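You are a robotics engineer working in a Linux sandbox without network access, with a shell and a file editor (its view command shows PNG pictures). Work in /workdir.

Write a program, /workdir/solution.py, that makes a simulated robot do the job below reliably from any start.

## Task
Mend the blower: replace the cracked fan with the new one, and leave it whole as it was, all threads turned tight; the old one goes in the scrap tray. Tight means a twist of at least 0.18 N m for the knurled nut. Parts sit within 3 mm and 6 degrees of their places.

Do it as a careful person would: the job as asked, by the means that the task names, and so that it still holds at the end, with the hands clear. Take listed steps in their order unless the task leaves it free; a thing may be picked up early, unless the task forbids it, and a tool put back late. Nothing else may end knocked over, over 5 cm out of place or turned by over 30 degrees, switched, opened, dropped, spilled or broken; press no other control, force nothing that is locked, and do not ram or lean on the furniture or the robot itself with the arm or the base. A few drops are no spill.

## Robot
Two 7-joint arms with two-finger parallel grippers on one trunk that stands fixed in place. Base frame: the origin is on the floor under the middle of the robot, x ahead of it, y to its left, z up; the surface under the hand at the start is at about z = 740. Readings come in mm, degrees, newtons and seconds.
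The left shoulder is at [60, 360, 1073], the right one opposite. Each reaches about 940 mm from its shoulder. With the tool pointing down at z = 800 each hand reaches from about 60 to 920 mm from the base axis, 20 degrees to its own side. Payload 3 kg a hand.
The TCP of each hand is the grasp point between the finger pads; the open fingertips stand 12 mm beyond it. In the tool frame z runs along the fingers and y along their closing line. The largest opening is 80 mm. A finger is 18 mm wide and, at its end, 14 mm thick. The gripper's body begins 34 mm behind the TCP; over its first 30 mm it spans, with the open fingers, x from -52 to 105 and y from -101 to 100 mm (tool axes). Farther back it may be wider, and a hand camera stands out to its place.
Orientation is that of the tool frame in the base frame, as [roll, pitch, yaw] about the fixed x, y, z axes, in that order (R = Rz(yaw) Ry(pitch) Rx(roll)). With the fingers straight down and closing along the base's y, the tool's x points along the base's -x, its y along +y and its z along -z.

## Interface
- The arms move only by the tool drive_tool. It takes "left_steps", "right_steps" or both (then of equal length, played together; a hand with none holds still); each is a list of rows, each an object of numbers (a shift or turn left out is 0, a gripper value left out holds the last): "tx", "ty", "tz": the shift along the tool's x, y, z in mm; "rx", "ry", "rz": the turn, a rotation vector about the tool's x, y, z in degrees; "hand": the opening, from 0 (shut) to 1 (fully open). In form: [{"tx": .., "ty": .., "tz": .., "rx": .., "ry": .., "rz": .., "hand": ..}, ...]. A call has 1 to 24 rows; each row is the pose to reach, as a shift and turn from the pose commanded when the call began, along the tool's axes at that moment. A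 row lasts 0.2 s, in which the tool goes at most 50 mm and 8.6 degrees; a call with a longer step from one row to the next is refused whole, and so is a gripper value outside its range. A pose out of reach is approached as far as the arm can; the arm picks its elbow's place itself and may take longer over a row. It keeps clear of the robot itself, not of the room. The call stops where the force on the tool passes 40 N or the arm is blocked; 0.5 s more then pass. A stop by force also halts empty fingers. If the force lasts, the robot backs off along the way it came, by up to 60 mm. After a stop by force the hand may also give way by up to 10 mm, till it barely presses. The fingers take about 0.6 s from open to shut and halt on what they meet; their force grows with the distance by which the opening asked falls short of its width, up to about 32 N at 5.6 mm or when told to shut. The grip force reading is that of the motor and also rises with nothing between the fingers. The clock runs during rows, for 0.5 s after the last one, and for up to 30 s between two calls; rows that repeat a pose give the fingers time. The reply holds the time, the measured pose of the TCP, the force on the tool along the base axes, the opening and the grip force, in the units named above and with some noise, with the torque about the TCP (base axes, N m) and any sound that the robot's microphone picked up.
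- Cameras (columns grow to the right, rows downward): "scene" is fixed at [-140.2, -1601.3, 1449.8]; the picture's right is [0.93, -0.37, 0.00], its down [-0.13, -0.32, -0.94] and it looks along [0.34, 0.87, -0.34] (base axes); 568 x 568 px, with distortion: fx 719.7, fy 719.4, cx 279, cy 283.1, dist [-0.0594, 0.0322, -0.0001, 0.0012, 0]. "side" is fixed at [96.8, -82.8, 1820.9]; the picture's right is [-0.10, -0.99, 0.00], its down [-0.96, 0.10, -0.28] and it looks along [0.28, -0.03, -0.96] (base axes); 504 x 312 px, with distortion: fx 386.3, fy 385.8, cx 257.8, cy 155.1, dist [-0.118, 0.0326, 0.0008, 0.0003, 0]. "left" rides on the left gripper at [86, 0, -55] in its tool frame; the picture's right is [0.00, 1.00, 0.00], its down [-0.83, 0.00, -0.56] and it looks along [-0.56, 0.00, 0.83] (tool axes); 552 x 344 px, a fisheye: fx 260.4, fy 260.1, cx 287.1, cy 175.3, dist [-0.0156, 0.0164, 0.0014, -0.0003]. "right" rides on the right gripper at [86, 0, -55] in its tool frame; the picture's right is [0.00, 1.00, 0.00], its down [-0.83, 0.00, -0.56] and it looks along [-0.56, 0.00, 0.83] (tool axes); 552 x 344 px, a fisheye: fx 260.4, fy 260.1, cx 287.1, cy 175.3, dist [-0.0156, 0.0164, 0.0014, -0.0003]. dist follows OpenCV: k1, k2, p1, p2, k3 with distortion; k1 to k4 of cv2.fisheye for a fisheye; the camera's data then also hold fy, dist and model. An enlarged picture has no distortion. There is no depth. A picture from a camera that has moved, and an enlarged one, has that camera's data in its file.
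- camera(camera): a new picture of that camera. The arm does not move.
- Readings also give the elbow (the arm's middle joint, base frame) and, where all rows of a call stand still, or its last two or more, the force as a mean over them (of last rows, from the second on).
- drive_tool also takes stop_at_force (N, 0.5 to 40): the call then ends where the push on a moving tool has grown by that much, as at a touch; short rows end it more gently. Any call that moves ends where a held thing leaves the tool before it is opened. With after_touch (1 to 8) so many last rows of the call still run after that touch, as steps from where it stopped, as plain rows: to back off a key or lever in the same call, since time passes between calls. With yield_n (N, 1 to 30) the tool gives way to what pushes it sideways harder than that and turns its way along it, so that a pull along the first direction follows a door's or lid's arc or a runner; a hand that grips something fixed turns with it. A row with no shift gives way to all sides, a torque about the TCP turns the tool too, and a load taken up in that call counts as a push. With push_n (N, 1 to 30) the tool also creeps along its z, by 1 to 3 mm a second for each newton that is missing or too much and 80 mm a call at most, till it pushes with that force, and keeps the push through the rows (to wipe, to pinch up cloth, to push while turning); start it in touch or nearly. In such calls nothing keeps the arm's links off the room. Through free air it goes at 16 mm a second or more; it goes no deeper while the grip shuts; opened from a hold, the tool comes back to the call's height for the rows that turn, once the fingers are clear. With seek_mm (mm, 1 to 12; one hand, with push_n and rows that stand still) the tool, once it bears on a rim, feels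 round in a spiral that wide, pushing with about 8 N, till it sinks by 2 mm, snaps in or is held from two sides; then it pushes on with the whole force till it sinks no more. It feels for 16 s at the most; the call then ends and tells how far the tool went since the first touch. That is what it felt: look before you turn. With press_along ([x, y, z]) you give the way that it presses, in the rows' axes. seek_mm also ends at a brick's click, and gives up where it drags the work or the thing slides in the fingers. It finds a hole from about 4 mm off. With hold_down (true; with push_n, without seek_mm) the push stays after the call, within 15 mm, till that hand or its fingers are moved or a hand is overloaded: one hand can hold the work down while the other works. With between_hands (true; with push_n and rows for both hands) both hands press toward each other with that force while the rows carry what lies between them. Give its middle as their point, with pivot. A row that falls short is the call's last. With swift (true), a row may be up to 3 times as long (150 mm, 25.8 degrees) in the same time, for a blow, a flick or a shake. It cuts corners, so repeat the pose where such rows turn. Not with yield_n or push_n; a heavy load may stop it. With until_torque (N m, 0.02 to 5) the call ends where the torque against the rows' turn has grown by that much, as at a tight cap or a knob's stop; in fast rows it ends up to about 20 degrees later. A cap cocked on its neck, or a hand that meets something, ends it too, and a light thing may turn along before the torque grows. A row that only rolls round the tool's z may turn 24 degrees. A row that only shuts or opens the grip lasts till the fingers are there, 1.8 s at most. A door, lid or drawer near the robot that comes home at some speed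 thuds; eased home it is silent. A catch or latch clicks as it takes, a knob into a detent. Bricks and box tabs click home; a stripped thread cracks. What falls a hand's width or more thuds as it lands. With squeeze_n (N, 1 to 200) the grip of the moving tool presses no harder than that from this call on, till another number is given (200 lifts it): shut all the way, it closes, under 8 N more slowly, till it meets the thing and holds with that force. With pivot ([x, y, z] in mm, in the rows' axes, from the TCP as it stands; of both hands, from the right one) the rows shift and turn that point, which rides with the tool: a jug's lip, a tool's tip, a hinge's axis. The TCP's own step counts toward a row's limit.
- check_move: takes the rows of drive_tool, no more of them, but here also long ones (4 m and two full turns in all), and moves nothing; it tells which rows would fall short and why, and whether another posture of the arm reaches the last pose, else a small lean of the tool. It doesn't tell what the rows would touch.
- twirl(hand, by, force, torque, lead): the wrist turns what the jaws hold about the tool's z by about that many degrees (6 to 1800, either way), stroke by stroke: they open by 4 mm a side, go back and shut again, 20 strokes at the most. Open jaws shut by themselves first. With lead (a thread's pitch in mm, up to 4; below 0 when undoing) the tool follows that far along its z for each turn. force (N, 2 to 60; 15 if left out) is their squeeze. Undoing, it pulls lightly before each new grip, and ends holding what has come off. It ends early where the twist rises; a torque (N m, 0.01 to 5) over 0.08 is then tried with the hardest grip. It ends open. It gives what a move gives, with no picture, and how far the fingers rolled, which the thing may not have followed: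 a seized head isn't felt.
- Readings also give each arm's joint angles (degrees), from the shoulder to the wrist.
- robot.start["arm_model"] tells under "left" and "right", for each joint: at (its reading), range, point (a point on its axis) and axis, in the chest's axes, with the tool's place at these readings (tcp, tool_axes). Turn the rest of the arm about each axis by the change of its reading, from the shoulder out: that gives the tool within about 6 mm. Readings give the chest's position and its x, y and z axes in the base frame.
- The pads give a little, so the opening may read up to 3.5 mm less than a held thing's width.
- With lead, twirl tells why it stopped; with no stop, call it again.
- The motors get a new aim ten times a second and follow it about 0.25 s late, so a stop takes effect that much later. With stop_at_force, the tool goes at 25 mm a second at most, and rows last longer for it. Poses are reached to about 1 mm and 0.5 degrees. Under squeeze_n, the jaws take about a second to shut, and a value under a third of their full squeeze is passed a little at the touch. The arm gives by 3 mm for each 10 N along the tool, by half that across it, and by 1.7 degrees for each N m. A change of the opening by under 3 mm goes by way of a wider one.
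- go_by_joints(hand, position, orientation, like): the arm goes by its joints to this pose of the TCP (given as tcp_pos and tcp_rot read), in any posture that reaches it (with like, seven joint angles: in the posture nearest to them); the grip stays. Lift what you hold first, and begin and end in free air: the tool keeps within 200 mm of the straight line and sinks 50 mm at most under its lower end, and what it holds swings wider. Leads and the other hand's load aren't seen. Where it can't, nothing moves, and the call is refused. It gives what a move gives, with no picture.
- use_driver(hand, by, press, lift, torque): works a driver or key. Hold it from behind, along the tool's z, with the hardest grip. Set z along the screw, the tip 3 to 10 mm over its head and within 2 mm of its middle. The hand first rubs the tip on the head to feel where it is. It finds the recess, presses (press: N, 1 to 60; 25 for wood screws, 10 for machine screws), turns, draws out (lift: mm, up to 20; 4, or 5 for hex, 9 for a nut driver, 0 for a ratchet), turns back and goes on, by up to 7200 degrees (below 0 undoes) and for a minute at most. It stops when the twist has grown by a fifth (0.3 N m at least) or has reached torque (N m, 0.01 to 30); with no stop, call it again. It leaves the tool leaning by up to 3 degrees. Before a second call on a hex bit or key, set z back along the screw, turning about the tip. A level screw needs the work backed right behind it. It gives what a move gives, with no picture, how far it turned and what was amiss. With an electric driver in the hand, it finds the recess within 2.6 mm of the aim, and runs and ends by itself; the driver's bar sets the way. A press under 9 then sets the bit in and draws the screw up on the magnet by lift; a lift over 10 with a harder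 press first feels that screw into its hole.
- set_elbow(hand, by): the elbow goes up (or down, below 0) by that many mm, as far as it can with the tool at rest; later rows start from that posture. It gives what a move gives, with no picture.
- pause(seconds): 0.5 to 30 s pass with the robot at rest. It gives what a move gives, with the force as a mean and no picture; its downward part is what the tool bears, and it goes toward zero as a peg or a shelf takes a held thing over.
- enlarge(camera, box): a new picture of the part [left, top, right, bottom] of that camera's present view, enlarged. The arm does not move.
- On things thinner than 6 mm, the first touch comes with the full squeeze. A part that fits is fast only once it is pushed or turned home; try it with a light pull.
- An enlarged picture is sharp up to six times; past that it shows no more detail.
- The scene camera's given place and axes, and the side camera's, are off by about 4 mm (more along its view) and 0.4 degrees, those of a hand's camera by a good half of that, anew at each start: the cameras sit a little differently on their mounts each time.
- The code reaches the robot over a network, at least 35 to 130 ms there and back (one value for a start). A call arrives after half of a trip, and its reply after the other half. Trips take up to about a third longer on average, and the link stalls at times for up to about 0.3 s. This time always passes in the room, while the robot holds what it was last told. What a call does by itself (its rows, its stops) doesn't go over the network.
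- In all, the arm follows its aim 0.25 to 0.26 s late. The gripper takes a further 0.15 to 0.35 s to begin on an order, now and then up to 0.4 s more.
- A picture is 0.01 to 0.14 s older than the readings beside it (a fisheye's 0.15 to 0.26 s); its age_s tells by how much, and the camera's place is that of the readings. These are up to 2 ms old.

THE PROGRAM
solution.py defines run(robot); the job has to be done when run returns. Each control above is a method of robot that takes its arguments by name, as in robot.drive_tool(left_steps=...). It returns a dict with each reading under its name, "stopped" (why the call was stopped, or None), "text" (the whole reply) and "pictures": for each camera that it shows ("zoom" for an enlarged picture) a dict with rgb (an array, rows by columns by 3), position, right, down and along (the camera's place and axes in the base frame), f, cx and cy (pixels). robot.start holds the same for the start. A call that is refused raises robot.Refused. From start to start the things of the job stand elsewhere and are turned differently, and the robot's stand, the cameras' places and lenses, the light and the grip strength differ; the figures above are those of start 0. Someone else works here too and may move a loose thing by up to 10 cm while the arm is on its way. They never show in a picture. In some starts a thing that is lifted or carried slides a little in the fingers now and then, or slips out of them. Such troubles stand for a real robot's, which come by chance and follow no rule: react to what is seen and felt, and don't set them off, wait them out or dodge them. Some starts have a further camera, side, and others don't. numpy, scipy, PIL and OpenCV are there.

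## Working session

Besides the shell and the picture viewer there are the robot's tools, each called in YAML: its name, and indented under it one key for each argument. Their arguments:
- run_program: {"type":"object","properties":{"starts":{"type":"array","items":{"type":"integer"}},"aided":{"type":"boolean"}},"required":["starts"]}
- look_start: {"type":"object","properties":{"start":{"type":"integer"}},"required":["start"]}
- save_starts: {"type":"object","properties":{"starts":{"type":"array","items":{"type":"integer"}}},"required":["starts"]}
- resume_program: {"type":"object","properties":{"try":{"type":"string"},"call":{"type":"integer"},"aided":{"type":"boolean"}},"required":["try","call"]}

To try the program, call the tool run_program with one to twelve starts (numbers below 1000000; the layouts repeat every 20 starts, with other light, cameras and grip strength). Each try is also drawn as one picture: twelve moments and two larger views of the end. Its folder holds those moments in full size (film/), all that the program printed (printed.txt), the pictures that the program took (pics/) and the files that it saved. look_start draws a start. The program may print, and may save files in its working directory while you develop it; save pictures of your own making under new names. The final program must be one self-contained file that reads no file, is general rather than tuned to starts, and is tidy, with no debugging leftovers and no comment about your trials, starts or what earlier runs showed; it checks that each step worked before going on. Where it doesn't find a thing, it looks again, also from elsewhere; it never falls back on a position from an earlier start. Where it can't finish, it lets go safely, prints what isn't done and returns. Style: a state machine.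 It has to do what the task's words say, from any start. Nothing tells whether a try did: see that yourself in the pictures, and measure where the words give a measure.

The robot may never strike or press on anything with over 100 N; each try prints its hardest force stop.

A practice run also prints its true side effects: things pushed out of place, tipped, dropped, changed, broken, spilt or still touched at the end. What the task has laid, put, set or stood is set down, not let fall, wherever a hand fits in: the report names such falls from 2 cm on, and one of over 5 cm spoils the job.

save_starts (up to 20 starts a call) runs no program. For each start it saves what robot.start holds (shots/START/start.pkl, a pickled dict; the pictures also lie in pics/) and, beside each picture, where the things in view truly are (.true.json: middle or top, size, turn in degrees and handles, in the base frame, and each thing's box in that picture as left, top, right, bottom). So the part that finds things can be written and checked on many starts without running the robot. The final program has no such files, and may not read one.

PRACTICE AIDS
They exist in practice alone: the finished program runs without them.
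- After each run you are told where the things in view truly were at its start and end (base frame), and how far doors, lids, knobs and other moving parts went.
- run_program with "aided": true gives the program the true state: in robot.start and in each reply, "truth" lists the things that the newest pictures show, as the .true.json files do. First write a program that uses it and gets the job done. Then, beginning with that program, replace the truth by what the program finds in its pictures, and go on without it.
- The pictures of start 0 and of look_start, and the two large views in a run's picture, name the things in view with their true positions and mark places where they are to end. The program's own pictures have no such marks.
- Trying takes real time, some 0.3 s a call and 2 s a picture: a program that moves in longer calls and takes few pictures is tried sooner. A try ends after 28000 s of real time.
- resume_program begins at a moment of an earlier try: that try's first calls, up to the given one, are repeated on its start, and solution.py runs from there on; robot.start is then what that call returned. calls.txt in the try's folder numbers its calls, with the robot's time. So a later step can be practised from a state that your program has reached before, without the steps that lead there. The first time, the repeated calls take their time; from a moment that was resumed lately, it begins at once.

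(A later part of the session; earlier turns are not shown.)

```bash
cd /workdir; cat src/d_job.py
```

```text
# ---------------------------------------------------------------- the job

THREAD_PITCH = 1.25
SHAFT_TIP_Z = RIM_Z - 9.0
TIGHTENING_TORQUE = 0.27
OVER_BLOWER_Z = RIM_Z + 60.0
LOOKOUT_Z = BENCH_Z + 245.0
OVER_ALL_Z = BENCH_Z + 325.0
LEAST_SUPPORT = 0.35


def measure(view, shape, near, reach, rises=(0.0,), slack=(3.0, 1.0, 0.0)):
    """The pose of a part that stands about upright near a place, or by one of these rises over it."""
    cell = 0.8 if shape.circles[0][0] > 50 else 0.4
    votes = [vote_circles([view], shape, near + rise * UP, UP, reach, cell) for rise in rises]
    return fit_circles([view], shape, likeliest(votes), slack)


def find(view, shape, near, reach):
    """Roughly where a part stands upright, at the height of near and within reach of it; or None."""
    if shape is NUT:
        pose, least = find_nut(view, near, reach), 0.5
    elif shape in (NEW_FAN, OLD_FAN):
        pose, least = find_fan(view, 'white' if shape is NEW_FAN else 'tan', near, reach)[0], 0.55
    else:
        pose, least = vote_circles([view], shape, near, UP, reach, 2.0), 0.3
    return pose if pose.support >= least else None


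Step = namedtuple('Step', 'aim hand part again')


class Job:
    """The state machine. Each state is a method that returns the next state."""

    STEPS = {
        'survey': Step('find the blower, the new fan and the tray', None, None, 'survey'),
        'pull_guard': Step('take the guard off', 'left', 'guard', 'pull_guard'),
        'park_guard': Step('lay the guard aside', 'left', 'guard', 'pull_guard'),
        'undo_nut': Step('undo the nut', 'right', 'nut', 'undo_nut'),
        'park_nut': Step('lay the nut aside', 'right', 'nut', 'undo_nut'),
        'pull_old_fan': Step('take the cracked fan out', 'right', 'old_fan', 'pull_old_fan'),
        'scrap_old_fan': Step('lay the cracked fan in the scrap tray', 'right', 'old_fan', 'pull_old_fan'),
        'pick_new_fan': Step('pick up the new fan', 'left', 'new_fan', 'pick_new_fan'),
        'bring_new_fan': Step('bring the new fan to the shaft', 'left', 'new_fan', 'pick_new_fan'),
        'seat_new_fan': Step('slide the new fan home', 'left', 'new_fan', 'pick_new_fan'),
        'pick_nut': Step('pick up the nut', 'right', 'nut', 'pick_nut'),
        'bring_nut': Step('bring the nut to the shaft', 'right', 'nut', 'pick_nut'),
        'start_nut': Step('start the nut on its thread', 'right', 'nut', 'pick_nut'),
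        'run_nut_down': Step('run the nut down', 'right', 'nut', 'pick_nut'),
        'tighten_nut': Step('tighten the nut', 'right', 'nut', 'pick_nut'),
        'pick_guard': Step('pick up the guard', 'left', 'guard', 'pick_guard'),
        'bring_guard': Step('bring the guard to the housing', 'left', 'guard', 'pick_guard'),
        'press_guard': Step('press the guard on', 'left', 'guard', 'pick_guard'),
    }
    MOST_TROUBLES = 6

    def __init__(self, robot):
        self.link = Link(robot)
        self.left, self.right = Arm(self.link, 'left'), Arm(self.link, 'right')
        self.housing, self.guard, self.nut = Part(HOUSING), Part(GUARD), Part(NUT)
        self.old_fan, self.new_fan = Part(OLD_FAN), Part(NEW_FAN)
        self.parts = (self.guard, self.nut, self.old_fan, self.new_fan)
        self.tray = self.bench = self.blade_turn = None
        self.bad_spots = []
        self.step = self.STEPS['survey']

    def run(self):
        state, troubles = 'survey', Counter()
        while state != 'done':
            self.step = self.STEPS.get(state, self.step)
            try:
                state = getattr(self, state)()
            except Trouble as trouble:
                print(f'Could not {self.step.aim}: {trouble}.')
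                troubles[self.step.again] += 1
                state = 'recover' if troubles[self.step.again] <= self.MOST_TROUBLES else 'give_up'

    # ------------------------------------------------------------ getting about

    def travel(self, arm, to, yaw, pitch=0.0, opening=None):
        """Bring an empty hand to a pose, over whatever stands in between."""
        if apart(arm.tcp, to) < 45 and (abs(yaw - arm.yaw) < 20 or min(arm.tcp[2], to[2]) > RIM_Z):
            height = min(arm.tcp[2], to[2])
        elif self.bench and self.bench.way_width(arm.tcp, to) > 150:
            height = OVER_BLOWER_Z
        else:
            height = OVER_ALL_Z
        if arm.tcp[2] < height - 5:
            arm.move(at_height(arm.tcp, height))
        arm.swing(yaw, pace=23.0)
        if to[2] < height - 5:
            arm.move(at_height(to, height), yaw, pitch)
        arm.move(to, yaw, pitch, opening=opening)

    def stand_aside(self, arm):
        """Take a hand out of the other's way."""
        rest = np.array([430.0, 500.0 * arm.sign, OVER_ALL_Z])
        if np.linalg.norm(arm.tcp - rest) > 30:
            self.travel(arm, rest, 0.0, opening=80.0)

    def hover(self, arm, top, yaw=None, over=55.0):
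        """Put the hand where its camera sees all of a part."""
        self.stand_aside(self.right if arm is self.left else self.left)
        if yaw is None:
            yaw = 0.0 if top[2] > RIM_Z - 40 else self.easy_yaw(arm, top)
        self.travel(arm, arm.within_reach(top + over * UP + 25.0 * tool_axes(yaw, 0)[:, 0]), yaw, opening=80.0)

    def easy_yaw(self, arm, top):
        return self.bench.best_stance(arm, top, self.housing.top)[0]

    def seat(self, shape):
        """Where the top of a part belongs on the blower."""
        return at_height(self.housing.top, shape.seat)

    def on_blower(self, part):
        """Whether a part is on the blower's axis, if not yet home."""
        return (apart(part.top, self.housing.top) < 4 and part.tilt < 4
                and -3 < part.top[2] - part.shape.seat < 14)

    def riders(self):
        return [part for part in self.parts if self.on_blower(part)]

    def note_blower(self, place, riders):
        """The blower stands at this place, and these parts with it."""
        for part in (self.housing, *riders):
            part.place(at_height(place, part.top[2]))

    # ------------------------------------------------------------ looking

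    def close_up(self, arm, shape, top, **options):
        view = arm.look_closely(top + shape.circles[0][1] * UP, shape.circles[0][0] + 14)
        return measure(view, shape, top, 12.0, **options)

    def sight(self, arm, part):
        """Hover over a part that should stand upright, and measure where it is."""
        shape = part.shape
        for _ in range(3):
            self.hover(arm, part.top)
            if arm.calibrated:
                pose = self.close_up(arm, shape, part.top)
                if pose.support > LEAST_SUPPORT:
                    part.place(at_height(pose.top, part.top[2]))
                    return
            rough = find(arm.look(), shape, part.top, 130.0) or self.search(arm, shape, part.top)
            if not rough:
                break
            shift = apart(rough.top, part.top)
            part.place(rough.top)
            if not arm.calibrated and shift < 25:
                self.calibrate(arm, part)
        raise Trouble(f'the {shape.name} is not to be seen where it was')

    def sight_blower(self, arm):
        """Measure where the housing stands."""
        riders = self.riders()
        self.sight(arm, self.housing)
        self.note_blower(self.housing.top, riders)

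    def search(self, arm, shape, near):
        """Look for an upright part from higher up, and from several sides."""
        for ahead, aside, z in ((-30, 0, 0), (-120, 120, 80), (-60, -120, 40)):
            place = np.array([np.clip(near[0] + ahead, 330, 620), near[1] + aside * arm.sign, OVER_ALL_Z + z])
            self.travel(arm, arm.within_reach(place), 0.0, 12.0, opening=80.0)
            pose = find(arm.look(), shape, near, 450.0)
            if pose:
                return pose
        return None

    def calibrate(self, arm, part):
        """Find how the camera sits on its mount, from views of a large round part from three sides."""
        shape = part.shape
        views, poses = [], []
        for yaw, over in ((-180.0 * arm.sign, 55.0), (-90.0 * arm.sign, 120.0), (0.0, 55.0)):
            self.hover(arm, part.top, yaw, over)
            views.append(arm.look_closely(part.top + shape.circles[0][1] * UP, shape.circles[0][0] + 14))
            poses.append(measure(views[-1], shape, part.top, 15.0, range(-8, 9, 2), slack=(3.0, 3.0, 0.0)))
        top = at_height((poses[0].top + poses[2].top) / 2, part.top[2])
        arm.mount[:3] = views[2].tool.T @ (top - poses[2].top)
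        pose = fit_circles(views, shape, Pose(top, UP, 0), (2.0, 0.0, 0.0), calibrate=True)
        if pose.support < LEAST_SUPPORT:
            arm.mount[:] = 0
            raise Trouble(f'the views of the {shape.name} do not agree')
        part.place(pose.top)
        arm.calibrated = True

    def look_about(self, arm, part, near):
        """Look from up to three sides for a part that lies near a place, in whatever way; its pose, or None."""
        shape, views = part.shape, []
        for yaw in (0.0, -90.0 * arm.sign, -180.0 * arm.sign):
            self.hover(arm, at_height(near, LOOKOUT_Z), yaw, over=0.0)
            view = arm.look()
            for z in [shape.seat] * (apart(near, self.housing.top) < 200) + [BENCH_Z + shape.height]:
                rough = find(view, shape, at_height(near, z), 150.0)
                pose = rough and self.close_up(arm, shape, rough.top, rises=range(-4, 15, 2), slack=(3.0, 3.0, 3.0))
                if pose and pose.support > 0.5:
                    return pose
            views.append(arm.look_closely(at_height(near, RIM_Z - 50), 150.0))
        others = [other.top for other in self.parts if other is not part and not self.on_blower(other)]
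        pose = find_askew(views, shape, at_height(near, RIM_Z - 30), 120.0, others)
        return pose if pose and pose.support > 0.42 else None

    def track_down(self, arm, part):
        """Find a part that has fallen or been moved."""
        shape = part.shape
        arm.move(at_height(arm.tcp, max(arm.tcp[2], LOOKOUT_Z)))
        pose = self.look_about(arm, part, part.top)
        if not pose:
            rough = self.search(arm, shape, at_height(part.top, BENCH_Z + shape.height))
            pose = rough and self.look_about(arm, part, rough.top)
        if not pose:
            raise Trouble(f'the {shape.name} is nowhere to be seen')
        part.place(pose.top, pose.axis)

    def check_home(self, arm, part, within):
        """Look whether a part that has just been let go sits in its place on the blower."""
        shape = part.shape
        self.hover(arm, at_height(self.housing.top, max(shape.seat, RIM_Z)))
        if shape is not GUARD:
            self.sight_blower(arm)
        pose = self.close_up(arm, shape, self.seat(shape), rises=range(-2, 9, 2), slack=(3.0, 3.0, 3.0))
        if pose.support < LEAST_SUPPORT:
            raise Trouble(f'the {shape.name} is not to be seen on the blower')
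        part.place(pose.top, pose.axis)
        if not self.on_blower(part) or part.top[2] > shape.seat + within or part.tilt > 2:
            raise Trouble(f'the {shape.name} is not home')

    # ------------------------------------------------------------ handling

    def take(self, arm, part, yaw=None, pitch=0.0):
        """Come down on a part that has just been sighted, and grip it."""
        yaw = arm.yaw if yaw is None else yaw
        place, back = part.top + part.shape.grip * UP, -tool_axes(yaw, pitch)[:, 2]
        self.travel(arm, place + 18 * back, yaw, pitch, opening=part.shape.width + 18)
        if not arm.feel(place - arm.tcp, 6.0, pace=4.0):
            arm.settle(place, yaw, pitch)
        elif (arm.tcp - place) @ back > 4:
            raise Trouble(f'the fingers met something over the {part.shape.name}')
        arm.grip(part)

    def leave(self, arm):
        """Let go of the held part and rise from it."""
        arm.release(arm.held.shape.width + 18)
        arm.move(arm.tcp + 30 * UP, pace=15.0)

    def carry(self, arm, to, yaw):
        """Take the held part to over a place, just clear of the blower."""
        part = arm.held
        height = RIM_Z + 10 + part.shape.radius / 10 + part.depth
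        if arm.tcp[2] < height - 3:
            if apart(arm.tcp, self.housing.top) > 200:
                arm.move(at_height(arm.tcp, height), pace=20.0)
            elif arm.feel((height - arm.tcp[2]) * UP, 10.0 if part.tilt < 4 else 5.0, pace=5.0):
                raise Trouble(f'the {part.shape.name} sticks')
        arm.swing(yaw, pace=15.0)
        arm.move(at_height(to, height), yaw, pace=25.0)

    def set_down(self, arm, place):
        """Lower the held part until the bench or the tray takes it at this place."""
        part = arm.held
        top = place + part.shape.height * UP
        arm.move(place + (part.depth + 20) * UP, pace=20.0)
        if not arm.feel((top[2] - 10 - arm.tcp[2]) * UP, 3.0, pace=2.0):
            raise Trouble(f'nothing took the weight of the {part.shape.name}')
        part.place(top)
        self.leave(arm)

    def park(self, arm):
        """Lay the held part on a free piece of bench."""
        shape = arm.held.shape
        others = [(part.top, part.shape.radius + 60) for part in self.parts if part is not arm.held and part.lies_flat]
        spot = self.bench.free_spot(arm, max(shape.radius, 30.0), self.housing.top, others + self.bad_spots)
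        try:
            self.carry(arm, spot, self.easy_yaw(arm, spot + shape.height * UP))
            self.set_down(arm, spot)
        except Trouble:
            if arm.held:
                self.bad_spots.append((spot, 40.0))
            raise

    def line_up(self, arm, yaw, foot_z, most_tilt):
        """Bring the held part onto the blower's axis, its foot at this height."""
        part, shape = arm.held, arm.held.shape
        self.carry(arm, self.housing.top, yaw)
        pose = self.close_up(arm, shape, arm.tcp - shape.grip * UP, rises=range(-8, 5, 2), slack=(3.0, 3.0, 5.0))
        if pose.support < 0.25 or angle_between(pose.axis, -arm.axes[:, 2]) > most_tilt:
            raise Trouble(f'the {shape.name} has shifted in the fingers')
        arm.hold = (pose.top - arm.tcp) @ arm.axes
        pitch = -math.degrees(math.asin(-(pose.axis @ arm.axes)[0]))
        top = at_height(self.housing.top, foot_z + shape.height)
        aim = top - tool_axes(yaw, pitch) @ arm.hold
        arm.move(aim + 10 * UP, yaw, pitch, pace=15.0)
        if arm.feel(aim - arm.tcp, 4.0):
            raise Trouble(f'the {shape.name} met something over the blower')
        arm.settle(aim, yaw, pitch, within=0.6)
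        part.place(top)

    def regrip_nut(self, yaw):
        """Take a new hold of the nut on the shaft."""
        arm = self.right
        arm.release(NUT.width + 12)
        arm.roll(yaw)
        arm.settle(self.nut.top + NUT.grip * UP, yaw, within=0.9)
        arm.grip(self.nut)

    def turn_nut(self, yaw, **options):
        """One stroke along the thread; tells whether it went all the way."""
        arm, first_yaw = self.right, self.right.yaw
        through = arm.roll(yaw, (yaw - first_yaw) / 360 * THREAD_PITCH, **options)
        self.nut.top[2] = max(self.nut.top[2] + (arm.yaw - first_yaw) / 360 * THREAD_PITCH, NUT.seat)
        return through

    @staticmethod
    def is_fast(arm):
        """A light pull tells whether the blower has hold of the part in the hand."""
        before = arm.tcp
        fast = arm.feel(5 * UP, 4.0, pace=1.0) and arm.tcp[2] < before[2] + 2.5
        if fast:
            arm.move(before)
        return fast

    def let_go(self, arm):
        """Put down what a hand still holds: aside if it is free, else where it sticks."""
        if arm.held and not arm.feel(6 * UP, 4.0, pace=1.0):
            self.park(arm)
        if arm.held:
            self.leave(arm)

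    def lower_away(self, arm):
        """As a last resort, set what a hand still holds on whatever is under it."""
        if arm.held:
            arm.feel((BENCH_Z - arm.tcp[2]) * UP, 3.0)
            self.leave(arm)

    # ------------------------------------------------------------ states

    def survey(self):
        views = []
        for x, y in ((475.0, 280.0), (400.0, 400.0), (560.0, 220.0)):
            for arm in (self.left, self.right):
                self.travel(arm, np.array([x, y * arm.sign, BENCH_Z + 490]), 0.0, 12.0, opening=80.0)
            views += [self.left.look(), self.right.look()]
            middle = np.array([550.0, 0.0, 0.0])
            guard, fan = ([find(view, shape, at_height(middle, z), 600.0) for view in views]
                          for shape, z in ((GUARD, GUARD.seat), (NEW_FAN, BENCH_Z + NEW_FAN.height)))
            tray = [pose for pose, _ in (find_tray(view, middle, 700.0) for view in views) if pose.support > 0.6]
            if any(guard) and any(fan) and tray:
                guard, fan, self.tray = (likeliest(filter(None, poses)).top for poses in (guard, fan, tray))
                self.new_fan.place(fan)
                for part in (self.housing, self.old_fan, self.nut, self.guard):
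                    part.place(at_height(guard, part.shape.seat))
                self.bench = BenchMap(views, guard, [(fan, 100.0)])
                return 'pull_guard'
        raise Trouble('not all of them are in view')

    def pull_guard(self):
        arm = self.left
        if self.guard.lies_flat:
            return 'undo_nut'
        self.sight(arm, self.guard)
        self.note_blower(self.guard.top, (self.nut, self.old_fan))
        self.take(arm, self.guard)
        if arm.feel(20 * UP, 25.0):
            raise Trouble('the guard sticks')
        return 'park_guard'

    def park_guard(self):
        self.park(self.left)
        self.sight(self.left, self.guard)
        return 'undo_nut'

    def undo_nut(self):
        arm = self.right
        if self.nut.lies_flat:
            return 'pull_old_fan'
        self.sight_blower(arm)
        if self.blade_turn is None:
            self.blade_turn = find_fan(arm.look(), 'tan', self.seat(OLD_FAN), 10.0)[1]
        low, high = arm.yaw_range(self.housing.top)
        self.take(arm, self.nut, low)
        for _ in range(16):
            self.turn_nut(high)
            if self.nut.top[2] > NUT.seat + 4.5 and not self.is_fast(arm):
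                return 'park_nut'
            self.regrip_nut(low)
        raise Trouble('the nut does not come off')

    def park_nut(self):
        self.park(self.right)
        self.sight(self.right, self.nut)
        return 'pull_old_fan'

    def pull_old_fan(self):
        self.sight(self.right, self.old_fan)
        self.take(self.right, self.old_fan)
        return 'scrap_old_fan'

    def scrap_old_fan(self):
        arm = self.right
        self.carry(arm, self.tray, self.easy_yaw(arm, self.tray + 10 * UP))
        pose, _ = find_tray(arm.look(), self.tray, 130.0)
        if pose.support < 0.2:
            raise Trouble('the tray is not in view')
        self.tray = pose.top
        arm.move(at_height(self.tray, arm.tcp[2]))
        self.set_down(arm, at_height(self.tray, TRAY_FLOOR_Z))
        self.sight(arm, self.old_fan)
        if apart(self.old_fan.top, self.tray) > 30:
            raise Trouble('the cracked fan is not in the tray')
        return 'pick_new_fan'

    def pick_new_fan(self):
        arm = self.left
        self.sight_blower(arm)
        self.sight(arm, self.new_fan)
        if self.on_blower(self.new_fan):
            self.take(arm, self.new_fan)
            return 'seat_new_fan'
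        self.new_fan.turn = find_fan(arm.look(), 'white', self.new_fan.top, 10.0)[1]
        self.take(arm, self.new_fan)
        return 'bring_new_fan'

    def bring_new_fan(self):
        yaw = wrapped(self.blade_turn - self.new_fan.turn + 30, 120.0) - 30
        self.line_up(self.left, yaw, SHAFT_TIP_Z + 5, 5.0)
        return 'seat_new_fan'

    def seat_new_fan(self):
        arm = self.left
        if not arm.feel((NEW_FAN.seat + 4 - arm.held_top[2]) * UP, 5.0):
            arm.feel(-8 * UP, 4.0, pace=0.8)
        if arm.held_top[2] > NEW_FAN.seat + 2:
            arm.drive([{}, {}], push_n=10.0, seek_mm=4.0)
        if abs(arm.held_top[2] - NEW_FAN.seat) > 3:
            raise Trouble('the fan does not slide down the shaft')
        self.leave(arm)
        self.check_home(arm, self.new_fan, 2.5)
        return 'pick_nut'

    def pick_nut(self):
        arm = self.right
        self.sight_blower(arm)
        self.sight(arm, self.nut)
        if self.on_blower(self.nut):
            self.take(arm, self.nut, arm.yaw_range(self.housing.top)[1])
            return 'start_nut'
        self.take(arm, self.nut)
        return 'bring_nut'

    def bring_nut(self):
        self.line_up(self.right, self.right.yaw_range(self.housing.top)[1], SHAFT_TIP_Z + 4, 3.0)
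        return 'start_nut'

    def start_nut(self):
        arm = self.right
        low, high = arm.yaw_range(self.housing.top)
        for _ in range(3):
            if not arm.feel(-13 * UP, 4.0, pace=2.0):
                raise Trouble('the nut does not meet the shaft')
            arm.roll(low, push_n=4.0, until_torque=0.15)
            self.nut.place(at_height(self.housing.top, arm.held_top[2]))
            if self.is_fast(arm):
                return 'run_nut_down'
            arm.roll(high)
        raise Trouble('the thread does not catch')

    def run_nut_down(self):
        low, high = self.right.yaw_range(self.housing.top)
        for _ in range(14):
            self.regrip_nut(high)
            pace = 12.0 if self.nut.top[2] < NUT.seat + 2.5 else 23.0
            if not self.turn_nut(low, pace=pace, until_torque=0.12) and self.nut.top[2] < NUT.seat + 1.5:
                return 'tighten_nut'
        raise Trouble('the nut does not come to its seat')

    def tighten_nut(self):
        arm = self.right
        self.nut.place(self.seat(NUT))
        self.regrip_nut(arm.yaw_range(self.housing.top)[1] - 100)
        reply = self.link.act('twirl', hand=arm.side, by=180.0, torque=TIGHTENING_TORQUE, lead=THREAD_PITCH, force=30.0)
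        self.leave(arm)
        if 'rose to the torque' not in reply['text']:
            raise Trouble('the twist did not rise')
        self.check_home(arm, self.nut, 2.0)
        return 'pick_guard'

    def pick_guard(self):
        arm = self.left
        if self.on_blower(self.guard):
            self.sight(arm, self.guard)
            self.take(arm, self.guard)
            return 'press_guard'
        self.sight_blower(arm)
        self.sight(arm, self.guard)
        self.take(arm, self.guard)
        return 'bring_guard'

    def bring_guard(self):
        yaw = float(np.clip(-self.guard.turn, *self.left.yaw_range(self.housing.top)))
        self.line_up(self.left, yaw, RIM_Z + 4, 5.0)
        return 'press_guard'

    def press_guard(self):
        arm = self.left
        arm.feel((GUARD.seat - 6 - arm.held_top[2]) * UP, 10.0, pace=2.0)
        if 'snap' not in str(self.link.readings.get('heard')) and not self.is_fast(arm):
            raise Trouble('the guard has not snapped on')
        self.leave(arm)
        self.check_home(arm, self.guard, 1.5)
        self.stand_aside(arm)
        print('The blower is mended.')
        return 'done'

    def recover(self):
        """After trouble: empty the hand and find the step's part again."""
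        if not self.step.part:
            return self.step.again
        arm, part = getattr(self, self.step.hand), getattr(self, self.step.part)
        self.let_go(arm)
        riders = self.riders()
        self.track_down(arm, part)
        if part.tilt < 2.5 and abs(part.top[2] - part.shape.seat) < 2.5:
            self.note_blower(part.top, riders)
        return self.step.again if self.on_blower(part) or part.lies_flat else 'put_straight'

    def put_straight(self):
        """Take a part that lies askew, as nearly along its axis as there is room for, and lay it flat."""
        arm, part = getattr(self, self.step.hand), getattr(self, self.step.part)
        yaw, pitch = self.bench.best_stance(arm, part.top, self.housing.top, part.axis)
        off = part.top - 50 * tool_axes(yaw, pitch)[:, 2]
        self.travel(arm, at_height(off, LOOKOUT_Z), yaw, pitch)
        arm.move(off, yaw, pitch, pace=20.0)
        self.take(arm, part, yaw, pitch)
        self.park(arm)
        self.sight(arm, part)
        return self.step.again

    def give_up(self):
        for arm in (self.left, self.right):
            for action in (self.let_go, self.lower_away, self.stand_aside):
                try:
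                    action(arm)
                except Trouble as trouble:
                    print(f'Could not clear the {arm.side} hand: {trouble}.')
        steps = list(self.STEPS.values())
        print('Not done:', '; '.join(step.aim for step in steps[steps.index(self.step):]) + '.')
        return 'done'


def run(robot):
    Job(robot).run()
```

```bash
cd /workdir; cat src/b_vision.py; cat dev/hooks.py dev/plan1.py dev/inject.py
```

```text
# ---------------------------------------------------------------- pictures

class View:
    """A picture of a hand camera, with the tool's pose and opening at that time.

    `mount` corrects the camera's given place: a shift and a turn in tool axes.
    """

    def __init__(self, picture, tcp, tool, opening, mount):
        self.picture, self.tcp, self.tool, self.opening, self.mount = picture, tcp, tool, opening, mount
        self.image = picture['rgb'].astype(np.float32)

    def project(self, points, mount=None):
        mount = self.mount if mount is None else mount
        lens = self.picture
        axes = np.array([lens['right'], lens['down'], lens['along']]).T
        axes = Rotation.from_rotvec(self.tool @ mount[3:], degrees=True).as_matrix() @ axes
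        x, y, z = np.moveaxis((points - lens['position'] - self.tool @ mount[:3]) @ axes, -1, 0)
        if lens.get('model') == 'fisheye':
            off_axis = np.hypot(x, y) + 1e-9
            angle = np.arctan2(off_axis, z)
            scale = angle * np.polyval([*lens['dist'][::-1], 1.0], angle ** 2) / off_axis
        else:
            scale = 1.0 / np.maximum(z, 1e-3)
        return np.stack([lens['cx'] + lens['f'] * scale * x,
                         lens['cy'] + lens.get('fy', lens['f']) * scale * y], -1)

    def sample(self, points):
        """Colours at a 2-d array of points, and which of them the picture shows."""
        pixels = self.project(points).astype(np.float32)
        colours = cv2.remap(self.image, pixels[..., 0], pixels[..., 1], cv2.INTER_LINEAR)
        rows, columns = self.image.shape[:2]
        inside = ((pixels > 1) & (pixels < (columns - 2, rows - 2))).all(-1)
        return colours, inside

    def clear_of_hand(self, points):
        """Which points neither the fingers nor the gripper's body hide."""
        eye = (np.array(self.picture['position']) - self.tcp) @ self.tool
        ray = (points - self.picture['position']) @ self.tool
        crossing = eye + ray * ((12.0 - eye[0]) / np.minimum(ray[..., :1], -1e-6))
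        beside, behind = np.abs(crossing[..., 1]), crossing[..., 2]
        return (behind > 18) | ((beside < self.opening / 2 - 8) & (behind > -22))

    def tints(self, points):
        """Masks of the colours in the job, judged against the bench's green."""
        red, green, blue = np.moveaxis(self.image + 2, -1, 0)
        bench = (green > 1.15 * red) & (green > 1.03 * blue) & (green > 40)
        usual = np.median(self.image[bench] + 2, 0) if bench.sum() > 500 else np.array([100.0, 140.0, 125.0])
        colours, seen = self.sample(points)
        seen &= self.clear_of_hand(points) & (colours.max(-1) > 12)
        red, green, blue = np.moveaxis(np.log((colours + 2) / usual), -1, 0)
        warm, cool = red - green, blue - green
        masks = {'green': (np.abs(warm) < 0.16) & (np.abs(cool) < 0.13),
                 'white': (warm > 0.18) & (warm < 0.55) & (cool > -0.05) & (green > 0.15),
                 'tan': (warm > 0.25) & (warm < 0.65) & (cool < -0.08) & (cool > -0.5),
                 'brass': (warm > 0.45) & (cool < -0.5),
                 'red': (warm > 0.7) & (cool > -0.25)}
        return {'seen': seen, **{name: mask & seen for name, mask in masks.items()}}


def square(half, cell):
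    """x and y of the cells of a square about the origin."""
    steps = np.arange(-math.ceil(half / cell), math.ceil(half / cell) + 1) * cell
    return np.meshgrid(steps, steps, indexing='ij')


def plane(origin, half, cell, axis=UP):
    """Points of a square about origin, at right angles to axis."""
    x, y = square(half, cell)
    frame = frame_about(axis)
    return origin + x[..., None] * frame[:, 0] + y[..., None] * frame[:, 1]


def correlate(field, kernel):
    return signal.fftconvolve(field, kernel[::-1, ::-1], 'same')


def peak(scores, points, origin, reach):
    """The best score within reach of origin, and its index."""
    scores = np.where(np.linalg.norm(points - origin, axis=-1) <= reach, scores, -np.inf)
    index = np.unravel_index(np.argmax(scores), scores.shape)
    return float(scores[index]), index


def edge_field(view, points):
    """The edges on a square of points, each as its direction doubled."""
    colours, inside = view.sample(points)
    shades = cv2.GaussianBlur(np.log(colours + 15), (0, 0), 0.7)
    slope = np.gradient(shades, axis=0) + 1j * np.gradient(shades, axis=1)
    edges = (slope ** 2).sum(-1) / ((np.abs(slope) ** 2).sum(-1) + 0.03 ** 2)
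    return edges * ndimage.binary_erosion(inside, iterations=3)


def vote_circles(views, shape, top, axis, reach, cell):
    """Where, within reach of top and in its plane, edges run as the shape's circles do."""
    level = shape.circles[0][1]
    radii = [radius for radius, height in shape.circles if height == level]
    origin = top + level * axis
    points = plane(origin, reach + max(radii) + 4 * cell, cell, axis)
    edges = sum(edge_field(view, points) for view in views) / len(views)
    x, y = square(max(radii) + 3 * cell, cell)
    rings = sum(np.exp(-((np.hypot(x, y) - radius) / cell) ** 2) / math.sqrt(radius) for radius in radii)
    votes = correlate(edges, rings / rings.sum() * np.exp(-2j * np.arctan2(y, x))).real
    score, index = peak(votes, points, origin, reach)
    return Pose(points[index] - level * axis, axis, score)


def find_askew(views, shape, middle, reach, others):
    """A part that may lie at any height and tilt; others are the tops of parts not to be taken for it.

    Each view makes its own guesses, and all views together choose among them.
    """
    cell = 3.6 if shape.circles[0][0] > 50 else 1.8

    def votes(voters, top, axes, rises, within, grain):
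        return [vote_circles(voters, shape, top + rise * axis, axis, within, grain) for rise in rises for axis in axes]

    def refined(voters, pose, rises, within, tilt_step=6, rings=1):
        return likeliest(votes(voters, pose.top, axes_about(pose.axis, tilt_step, rings), rises, within, cell / 2))

    def first(count, poses):
        return sorted(poses, key=lambda pose: -pose.support)[:count]

    def possible(view, pose):
        pixel = view.project(pose.top)
        return (BENCH_Z + 5 < pose.top[2] < RIM_Z + 60
                and all(np.linalg.norm(view.project(other) - pixel) > 20 for other in others))

    guesses = []
    for view in views:
        rough = votes([view], middle, axes_about(UP, 15, 4), range(-100, 101, 20), reach, cell)
        rough = first(25, [pose for pose in rough if possible(view, pose)])
        guesses += first(5, [refined([view], pose, (-7, 0, 7), 12.0) for pose in rough])
    poses = [refined(views, pose, range(-16, 17, 4), 20.0) for pose in guesses]
    return refined(views, likeliest(poses), (-2, 0, 2), 4.0, 3, 2) if poses else None


def circle_points(shape, top, axis):
    """Points all round the shape's circles, and the outward direction at each."""
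    frame = frame_about(axis)
    points, outward = [], []
    for radius, height in shape.circles:
        angles = np.linspace(0, 2 * math.pi, round(16 * math.sqrt(radius)), endpoint=False)
        outward.append(np.outer(np.cos(angles), frame[:, 0]) + np.outer(np.sin(angles), frame[:, 1]))
        points.append(top + height * axis + radius * outward[-1])
    return np.concatenate(points), np.concatenate(outward)


def trace_edges(view, points, outward, window):
    """The edge nearest to each point: its pixel, the mm per pixel across it, and whether there is one."""
    step = window / 10
    offsets = np.arange(-13, 14) * step
    colours, inside = view.sample(points[:, None] + offsets[:, None] * outward[:, None])
    slope = np.linalg.norm(ndimage.gaussian_filter1d(colours, 1.5, axis=1, order=1), axis=-1)
    crest = (slope >= np.roll(slope, 1, 1)) & (slope > np.roll(slope, -1, 1)) & (np.abs(offsets) <= window)
    merit = crest * slope * np.exp(-(offsets / window) ** 2)
    best = np.clip(merit.argmax(1), 1, len(offsets) - 2)
    before, height, after = (slope[np.arange(len(points)), best + k] for k in (-1, 0, 1))
    between = np.clip(0.5 * (after - before) / np.maximum(2 * height - before - after, 1e-9), -0.5, 0.5)
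    edge = points + (offsets[best] + step * between)[:, None] * outward
    pixels = view.project(edge)
    along = view.project(edge + 0.1 * np.cross(np.cross(outward[0], outward[1]), outward)) - pixels
    across = along[:, ::-1] * (1, -1)
    across /= ((view.project(edge + 0.1 * outward) - pixels) * across).sum(1, keepdims=True) / 0.1
    found = inside.all(1) & crest.any(1) & (height > 0.3) & (height > 1.5 * np.median(slope, 1))
    return pixels, across, found


def fit_circles(views, shape, pose, slack, calibrate=False):
    """Refine a pose on the edges in the views.

    slack is how far it may be off: sideways, in height and in tilt. With
    calibrate the camera's mount is refined too, for which the views must differ.
    """
    sideways, height, tilt = slack
    spread = np.array([sideways, sideways, height, tilt, tilt] + [3.0 * calibrate] * 3 + [0.3 * calibrate] * 3)
    free = spread > 0
    mount, first_mount = views[0].mount, views[0].mount.copy()

    def unpack(values):
        change = np.zeros(11)
        change[free] = values * spread[free]
        axis = Rotation.from_rotvec([*change[3:5], 0], degrees=True).apply(pose.axis)
        return pose.top + change[:3], axis, first_mount + change[5:]

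    def misses(values, traces):
        top, axis, trial_mount = unpack(values)
        points = circle_points(shape, top, axis)[0]
        return np.concatenate([((pixels - view.project(points, trial_mount)) * across).sum(1)[found]
                               for view, (pixels, across, found) in zip(views, traces)])

    def cost(values, traces):
        miss = misses(values, traces) / 0.3
        weight = math.sqrt(60.0 * len(views) / max(len(miss), 1))
        return np.concatenate([weight * np.sign(miss) * np.sqrt(np.log1p(miss ** 2)), values])

    values = np.zeros(free.sum())
    for window in (1.6, 1.1, 0.8):
        top, axis, mount[:] = unpack(values)
        points, outward = circle_points(shape, top, axis)
        traces = [trace_edges(view, points, outward, window) for view in views]
        values = optimize.least_squares(cost, values, args=(traces,), x_scale='jac', ftol=1e-4).x
    top, axis, mount[:] = unpack(values)
    return Pose(top, axis, (np.abs(misses(values, traces)) < 0.35).sum() / (len(points) * len(views)))


def blade_waves(mask, cell):
    """How strongly a mask repeats three times round each cell; the phase gives the blades' turn."""
    x, y = square(75, cell)
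    band = (np.hypot(x, y) > 30) & (np.hypot(x, y) < 70)
    return correlate(mask.astype(float), band * np.exp(3j * np.arctan2(y, x)) / band.sum())


def find_fan(view, tint, top, reach):
    """A three-bladed thing of this tint: its pose, and the turn of its blades."""
    cell = 2.5
    blades = top - 24.0 * UP
    points = plane(blades, reach + 110, cell)
    tints = view.tints(points)
    radius = np.hypot(*square(105, cell))
    hub, around = radius < 18, (radius > 90) & (radius < 105)
    own = tints[tint]
    ground = tints['green'] if tint == 'white' else tints['seen'] & ~own
    contrast = own.astype(float) - ground
    waves = blade_waves(contrast, cell)
    scores = (np.abs(waves) + 0.15 * correlate(contrast, hub / hub.sum())
              - 0.3 * correlate(contrast, around / around.sum()))
    score, index = peak(scores, points, blades, reach)
    return Pose(at_height(points[index], top[2]), UP, score), math.degrees(np.angle(waves[index])) / 3


def find_nut(view, top, reach):
    """A brass patch of the nut's size."""
    cell = 1.5
    middle = top - NUT.height / 2 * UP
    points = plane(middle, reach + 35, cell)
    brass = view.tints(points)['brass'].astype(float)
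    radius = np.hypot(*square(32, cell))
    inner, outer = radius < 15, (radius > 24) & (radius < 32)
    score, index = peak(correlate(brass, inner / inner.sum() - outer / outer.sum()), points, middle, reach)
    return Pose(at_height(points[index], top[2]), UP, score)


def find_tray(view, near, reach):
    """The red square of the scrap tray: the middle of its rim, and its turn."""
    cell = 3.0
    near = at_height(near, TRAY_RIM_Z)
    points = plane(near, reach + TRAY_SIDE, cell)
    tints = view.tints(points)
    contrast = tints['red'].astype(float) - tints['green']
    x, y = square(0.8 * TRAY_SIDE, cell)
    best = (-np.inf, None, None)
    for turn in range(0, 90, 5):
        spun = (x + 1j * y) * np.exp(-1j * math.radians(turn))
        out = np.maximum(np.abs(spun.real), np.abs(spun.imag)) - TRAY_SIDE / 2
        kernel = (out < 0).astype(float) - ((out >= 0) & (out < 15))
        score, index = peak(correlate(contrast, kernel / np.abs(kernel).sum()), points, near, reach)
        if score > best[0]:
            best = (score, points[index], turn)
    return Pose(best[1], UP, best[0]), best[2]



# ===== development hooks =====
import pickle as _pk, sys as _sys, io as _io, os as _os
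np.set_printoptions(precision=1, suppress=True, linewidth=250)
_log = open('log.txt', 'w')
def LOG(*a): print(*a, file=_log, flush=True)
_print = print
def print(*a, **k):
    _print(*a, **k)
    if 'file' not in k: _print('>>>', *a, file=_log, flush=True)
_S = {'n': 0, 'truth': {}, 'state': '', 'job': None}
_NAMES = {'housing': 'fan housing', 'guard': 'fan guard', 'nut': 'knurled nut', 'new fan': 'fan', 'cracked fan': 'cracked fan'}
def _top(t):
    xy = t['handles'][0] if 'handles' in t else t['centre']
    return np.array([xy[0], xy[1], t['foot_top_z'][1]])
class _Spy:
    def __init__(s, robot): s.r = robot; s.start = robot.start; s.Refused = robot.Refused
    def __getattr__(s, name):
        def call(**kw):
            o = getattr(s.r, name)(**kw)
            for t in o.get('truth') or []: _S['truth'][t['name']] = t
            if name not in ('camera', 'enlarge'):
                side = kw.get('hand') or ('left' if 'left_steps' in kw else 'right' if 'right_steps' in kw else _S.get('side', 'left')); _S['side'] = side
                rows = kw.get(side + '_steps', [])
                ls = o['text'].split('\n'); k = [i for i, l in enumerate(ls) if l.startswith('chest axes')]
                LOG('   %.1f %s %s n%d %s' % (o['clock'], side[0], name[:5], len(rows), {a: b for a, b in kw.items() if 'steps' not in a and a != 'hand'} or ''), o[side+'_tcp_pos'], o[side+'_tcp_rot'], 'F', o[side+'_contact_force'], 'T', o[side+'_ft_torque'][2], 'w', o[side+'_gripper_width'], o[side+'_gripper_force'], ' | '.join(ls[k[0]+1:])[:200] if k else '')
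            return o
        return call
_vinit = View.__init__
def _v(s, *a):
    _vinit(s, *a); _S['n'] += 1; s.n = _S['n']
    p = dict(s.picture); p['rgb'] = cv2.imencode('.png', p['rgb'][..., ::-1])[1]
    _pk.dump(dict(picture=p, tcp=s.tcp, tool=s.tool, opening=s.opening, mount=s.mount.copy(), truth=dict(_S['truth']), state=_S['state'], caller=_sys._getframe(2).f_code.co_name), open('v%03d.pkl' % s.n, 'wb'))
View.__init__ = _v
def _err(shape, pose):
    t = _S['truth'].get(_NAMES[shape.name])
    return '' if t is None else 'err %s tilt %s yaw %s' % (pose.top - _top(t), t['tilt'], t['yaw'])
_measure, _find = measure, find
def measure(view, shape, *a, **k):
    p = _measure(view, shape, *a, **k)
    LOG('  MEASURE v%d' % view.n, shape.name, p.top, 'axis', p.axis[:2]*57.3, 'sup %.2f' % p.support, 'intool', (p.top-view.tcp)@view.tool, _err(shape, p))
    with open('meas.pkl', 'ab') as f: _pk.dump((view.n, shape.name, tuple(p)), f)
    return p
def find(view, shape, *a, **k):
    p = _find(view, shape, *a, **k)
    LOG('  FIND v%d' % view.n, shape.name, *((p.top, 'sup %.2f' % p.support, _err(shape, p)) if p else ('none',)))
    return p
_fa = find_askew
def find_askew(views, shape, *a):
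    import time; t0 = time.time()
    p = _fa(views, shape, *a)
    LOG('  ASKEW', [v.n for v in views], shape.name, *((p.top, 'tilt %.0f az %.0f' % (angle_between(p.axis, UP), math.degrees(math.atan2(p.axis[1], p.axis[0]))), 'sup %.2f' % p.support) if p else ('none',)), _S['truth'].get(_NAMES[shape.name]), '%.0fs' % (time.time() - t0))
    return p
def _wrap(name):
    f = getattr(Job, name)
    def g(s):
        _S['state'] = name
        LOG('STATE', name, s.link.readings['clock'], '| ' + '; '.join('%s %s %s %s' % (n, _top(t), t['yaw'], t['tilt']) for n, t in _S['truth'].items() if n in _NAMES.values()), '| mounts', np.round(s.left.mount, 2).tolist(), np.round(s.right.mount, 2).tolist())
        if name == STOP_AT: raise SystemExit
        return f(s)
    setattr(Job, name, g)
for _n in [*Job.STEPS, 'recover', 'put_straight', 'give_up']: _wrap(_n)
Job.MOST_TROUBLES = 3
STOP_AT = None
def run(robot):
    try: Job(_Spy(robot)).run()
    except SystemExit: pass
_PLANS = [dict(park_guard=45, scrap_old_fan=8, bring_new_fan=30), dict(park_guard=85, scrap_old_fan=20, bring_nut=999),
          dict(park_guard=110, scrap_old_fan=40, bring_guard=20), dict(park_guard=150, scrap_old_fan=60, bring_new_fan=10),
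          dict(park_guard=15, scrap_old_fan=80, bring_nut=0), dict(park_nut=0, scrap_old_fan=30, bring_new_fan=150, bring_guard=65),
          dict(park_nut=90, scrap_old_fan=130, bring_new_fan=175), dict(park_nut=130, scrap_old_fan=50, bring_new_fan=55, bring_guard=130),
          dict(park_nut=250, scrap_old_fan=4, bring_new_fan=80, bring_guard=175), dict(park_guard=65, scrap_old_fan=14, bring_new_fan=0),
          dict(park_nut=60, scrap_old_fan=180, bring_new_fan=45, bring_guard=5), dict(scrap_old_fan=100, bring_new_fan=20, bring_guard=100)]

# ===== practice drops: open the fingers at a distance from the blower's axis =====
_BLOWERS = [(445,58),(433,16),(635,-44),(520,113),(443,-81),(441,-133),(519,-190),(544,31),(411,-46),(412,-124),(441,-37),(448,-40),(547,-16),(494,74),(458,-130),(440,54),(462,-23),(510,-59),(413,65),(418,-18)]
def _layout(robot):
    c = [t for t in robot.start['truth'] if t['name'] in ('fan housing', 'fan guard')][0]['centre']
    return int(np.argmin([apart(c, b) for b in _BLOWERS]))
_carry = Job.carry
def _c(s, arm, to, yaw):
    d = _S['drops'].pop(_S['state'], None)
    if d is None: return _carry(s, arm, to, yaw)
    far = to if apart(to, s.housing.top) > 50 else arm.tcp
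    way = (far - s.housing.top) * (1, 1, 0)
    spot = s.housing.top + way / np.linalg.norm(way) * min(d, np.linalg.norm(way))
    _carry(s, arm, spot, float(np.clip(yaw, *arm.yaw_range(spot))))
    LOG('INJECT', _S['state'], d)
    s.link.act('drive_tool', **{arm.side + '_steps': [{'hand': (arm.opening + 8) / 80}]})
    arm.drive([{'hand': 0.0}])
    LOG('INJECT failed')
Job.carry = _c
_run = run
def run(robot):
    _S['drops'] = dict(_PLANS[_layout(robot) % len(_PLANS)])
    LOG('PLAN', _S['drops'])
    _run(robot)
```

```bash
cd /workdir; for s in 81 82 83 84 85 86 87 88 89 90 91 92; do echo "== $s"; grep -E "INJECT|>>>|ASKEW" runs/017_start$s/log.txt | cut -c1-220; done | head -150
```

```text
== 81
INJECT park_guard 45
>>> Could not lay the guard aside: the guard has left the fingers.
  ASKEW [10, 13, 16] guard [481.3  90.9 876.3] tilt 8 az 41 sup 0.55 {'name': 'fan guard', 'centre': [478.0, 91.0, 863.0], 'size': [194.0, 194.0, 29.0], 'yaw': -61.0, 'tilt': 7, 'foot_top_z': [834.0, 892.0]} 299s
>>> Could not lay the nut aside: the nut has left the fingers.
INJECT scrap_old_fan 8
>>> Could not lay the cracked fan in the scrap tray: the cracked fan has left the fingers.
>>> Could not take the cracked fan out: the fingers shut to 0 mm, which is not the cracked fan.
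>>> Could not take the cracked fan out: the fingers shut to 0 mm, which is not the cracked fan.
>>> Could not take the cracked fan out: the fingers met something over the cracked fan.
>>> Not done: take the cracked fan out; lay the cracked fan in the scrap tray; pick up the new fan; bring the new fan to the shaft; slide the new fan home; pick up the nut; bring the nut to the shaft; start the nut on it
== 82
INJECT park_guard 85
>>> Could not lay the guard aside: the guard has left the fingers.
  ASKEW [10, 12, 15] guard [409.2 178.4 822. ] tilt 37 az 98 sup 0.54 {'name': 'fan guard', 'centre': [409.0, 170.0, 811.0], 'size': [194.0, 194.0, 29.0], 'yaw': -36.0, 'tilt': 38, 'foot_top_z': [715.0, 907.0]} 272s
INJECT scrap_old_fan 20
>>> Could not lay the cracked fan in the scrap tray: the cracked fan has left the fingers.
>>> Could not lay the cracked fan in the scrap tray: the fingers met something over the cracked fan.
>>> Could not lay the cracked fan in the scrap tray: the right hand fell short of its aim.
>>> Could not lay the cracked fan in the scrap tray: the right hand fell short of its aim.
>>> Not done: lay the cracked fan in the scrap tray; pick up the new fan; bring the new fan to the shaft; slide the new fan home; pick up the nut; bring the nut to the shaft; start the nut on its thread; run the nut down
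== 83
INJECT park_guard 110
>>> Could not lay the guard aside: the guard has left the fingers.
  ASKEW [9, 11, 14] guard [560.4  88.2 823.6] tilt 40 az 116 sup 0.53 {'name': 'fan guard', 'centre': [565.0, 80.0, 815.0], 'size': [194.0, 194.0, 29.0], 'yaw': -72.0, 'tilt': 42, 'foot_top_z': [732.0, 897.0]} 264s
INJECT scrap_old_fan 40
>>> Could not lay the cracked fan in the scrap tray: the cracked fan has left the fingers.
>>> Could not lay the cracked fan in the scrap tray: the fingers met something over the cracked fan.
>>> Could not lay the cracked fan in the scrap tray: the right hand was stopped: stopped in row 3 (right hand): the force on the tool passed its limit at 40 N (the readings are from after the stop); the commanded pose is
>>> Could not lay the cracked fan in the scrap tray: the fingers met something over the cracked fan.
>>> Not done: lay the cracked fan in the scrap tray; pick up the new fan; bring the new fan to the shaft; slide the new fan home; pick up the nut; bring the nut to the shaft; start the nut on its thread; run the nut down
== 84
INJECT park_guard 150
>>> Could not lay the guard aside: the guard has left the fingers.
  ASKEW [9, 11, 13] guard [594.4 247.9 824. ] tilt 39 az 60 sup 0.57 {'name': 'fan guard', 'centre': [591.0, 241.0, 813.0], 'size': [194.0, 194.0, 29.0], 'yaw': -58.0, 'tilt': 40, 'foot_top_z': [716.0, 910.0]} 290s
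INJECT scrap_old_fan 60
>>> Could not lay the cracked fan in the scrap tray: the cracked fan has left the fingers.
>>> Could not lay the cracked fan in the scrap tray: the fingers met something over the cracked fan.
>>> Could not take the cracked fan out: there is no room for the hand.
>>> Could not take the cracked fan out: the right hand was stopped: stopped in row 3 (right hand): the force on the tool passed its limit at 40 N (the readings are from after the stop); the commanded pose is now the meas
>>> Not done: take the cracked fan out; lay the cracked fan in the scrap tray; pick up the new fan; bring the new fan to the shaft; slide the new fan home; pick up the nut; bring the nut to the shaft; start the nut on it
== 85
INJECT park_guard 15
>>> Could not lay the guard aside: the guard has left the fingers.
INJECT scrap_old_fan 80
>>> Could not lay the cracked fan in the scrap tray: the cracked fan has left the fingers.
>>> Could not lay the cracked fan in the scrap tray: the fingers met something over the cracked fan.
>>> Could not lay the cracked fan in the scrap tray: the fingers shut to 0 mm, which is not the cracked fan.
>>> Could not take the cracked fan out: the fingers met something over the cracked fan.
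>>> Not done: take the cracked fan out; lay the cracked fan in the scrap tray; pick up the new fan; bring the new fan to the shaft; slide the new fan home; pick up the nut; bring the nut to the shaft; start the nut on it
== 86
INJECT park_nut 0
>>> Could not lay the nut aside: the nut has left the fingers.
>>> Could not undo the nut: the nut has left the fingers.
>>> Could not undo the nut: the nut sticks.
>>> Could not undo the nut: the nut sticks.
>>> Not done: undo the nut; lay the nut aside; take the cracked fan out; lay the cracked fan in the scrap tray; pick up the new fan; bring the new fan to the shaft; slide the new fan home; pick up the nut; bring the nut 
== 87
INJECT park_nut 90
INJECT failed
INJECT scrap_old_fan 130
>>> Could not lay the cracked fan in the scrap tray: the cracked fan has left the fingers.
>>> Could not lay the cracked fan in the scrap tray: the fingers shut to 0 mm, which is not the cracked fan.
INJECT bring_new_fan 175
>>> Could not bring the new fan to the shaft: the new fan has left the fingers.
>>> Could not slide the new fan home: the fan does not slide down the shaft.
  ASKEW [36, 38, 40] new fan [ 518.3 -188.3  830.7] tilt 0 az -147 sup 0.75 {'name': 'fan', 'centre': [517.0, -184.0, 814.0], 'size': [158.0, 154.0, 36.0], 'yaw': 173.0, 'tilt': 0, 'foot_top_z': [796.0, 832.0], 'handles'
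>>> The blower is mended.
== 88
INJECT park_nut 130
>>> Could not lay the nut aside: the nut has left the fingers.
INJECT scrap_old_fan 50
>>> Could not lay the cracked fan in the scrap tray: the cracked fan has left the fingers.
>>> Could not lay the cracked fan in the scrap tray: the fingers met something over the cracked fan.
INJECT bring_new_fan 55
>>> Could not bring the new fan to the shaft: the new fan has left the fingers.
  ASKEW [30, 32, 34] new fan [558.7  79.6 882.8] tilt 6 az -120 sup 0.80 {'name': 'fan', 'centre': [559.0, 86.0, 867.0], 'size': [158.0, 154.0, 36.0], 'yaw': 147.0, 'tilt': 7, 'foot_top_z': [838.0, 896.0], 'handles': [[5
>>> Could not pick up the nut: there is no room for the hand.
>>> Could not pick up the nut: there is no room for the hand.
>>> Could not pick up the nut: there is no room for the hand.
>>> Could not pick up the nut: there is no room for the hand.
>>> Not done: pick up the nut; bring the nut to the shaft; start the nut on its thread; run the nut down; tighten the nut; pick up the guard; bring the guard to the housing; press the guard on.
== 89
INJECT park_nut 250
>>> Could not lay the nut aside: the nut has left the fingers.
INJECT scrap_old_fan 4
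>>> Could not lay the cracked fan in the scrap tray: the cracked fan has left the fingers.
>>> Could not lay the cracked fan in the scrap tray: the fingers shut to 0 mm, which is not the cracked fan.
>>> Could not take the cracked fan out: there is no room for the hand.
>>> Could not take the cracked fan out: the fingers shut to 7 mm, which is not the cracked fan.
>>> Not done: take the cracked fan out; lay the cracked fan in the scrap tray; pick up the new fan; bring the new fan to the shaft; slide the new fan home; pick up the nut; bring the nut to the shaft; start the nut on it
== 90
INJECT park_guard 65
>>> Could not lay the guard aside: the guard has left the fingers.
  ASKEW [10, 13, 16] guard [411.3 -50.8 873.5] tilt 10 az 90 sup 0.55 {'name': 'fan guard', 'centre': [410.0, -55.0, 861.0], 'size': [194.0, 194.0, 29.0], 'yaw': -87.0, 'tilt': 8, 'foot_top_z': [833.0, 889.0]} 298s
INJECT scrap_old_fan 14
>>> Could not lay the cracked fan in the scrap tray: the cracked fan has left the fingers.
>>> Could not lay the cracked fan in the scrap tray: the fingers met something over the cracked fan.
>>> Could not take the cracked fan out: the fingers met something over the cracked fan.
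>>> Could not take the cracked fan out: the fingers shut to 33 mm, which is not the cracked fan.
>>> Not done: take the cracked fan out; lay the cracked fan in the scrap tray; pick up the new fan; bring the new fan to the shaft; slide the new fan home; pick up the nut; bring the nut to the shaft; start the nut on it
== 91
INJECT park_nut 60
>>> Could not lay the nut aside: the nut has left the fingers.
  ASKEW [16, 18, 20] nut [438.2 -77.5 880.6] tilt 8 az -124 sup 0.35 {'name': 'knurled nut', 'centre': [392.0, -90.0, 753.0], 'size': [30.0, 29.0, 14.0], 'yaw': 35.0, 'tilt': 180, 'foot_top_z': [746.0, 760.0]} 163s
>>> Could not lay the nut aside: the nut is nowhere to be seen.
  ASKEW [25, 27, 29] nut [438.  -77.4 879.6] tilt 11 az -106 sup 0.36 {'name': 'knurled nut', 'centre': [392.0, -90.0, 753.0], 'size': [30.0, 29.0, 14.0], 'yaw': 35.0, 'tilt': 180, 'foot_top_z': [746.0, 760.0]} 68s
>>> Could not lay the nut aside: the nut is nowhere to be seen.
  ASKEW [34, 36, 38] nut [438.5 -77.2 880.1] tilt 5 az -90 sup 0.34 {'name': 'knurled nut', 'centre': [392.0, -90.0, 753.0], 'size': [30.0, 29.0, 14.0], 'yaw': 35.0, 'tilt': 180, 'foot_top_z': [746.0, 760.0]} 61s
>>> Could not lay the nut aside: the nut is nowhere to be seen.
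>>> Not done: lay the nut aside; take the cracked fan out; lay the cracked fan in the scrap tray; pick up the new fan; bring the new fan to the shaft; slide the new fan home; pick up the nut; bring the nut to the shaft; 
== 92
INJECT scrap_old_fan 100
>>> Could not lay the cracked fan in the scrap tray: the cracked fan has left the fingers.
>>> Could not lay the cracked fan in the scrap tray: there is no room for the hand.
>>> Could not lay the cracked fan in the scrap tray: the fingers shut to 7 mm, which is not the cracked fan.
>>> Could not lay the cracked fan in the scrap tray: the fingers shut to 0 mm, which is not the cracked fan.
>>> Not done: lay the cracked fan in the scrap tray; pick up the new fan; bring the new fan to the shaft; slide the new fan home; pick up the nut; bring the nut to the shaft; start the nut on its thread; run the nut down
```

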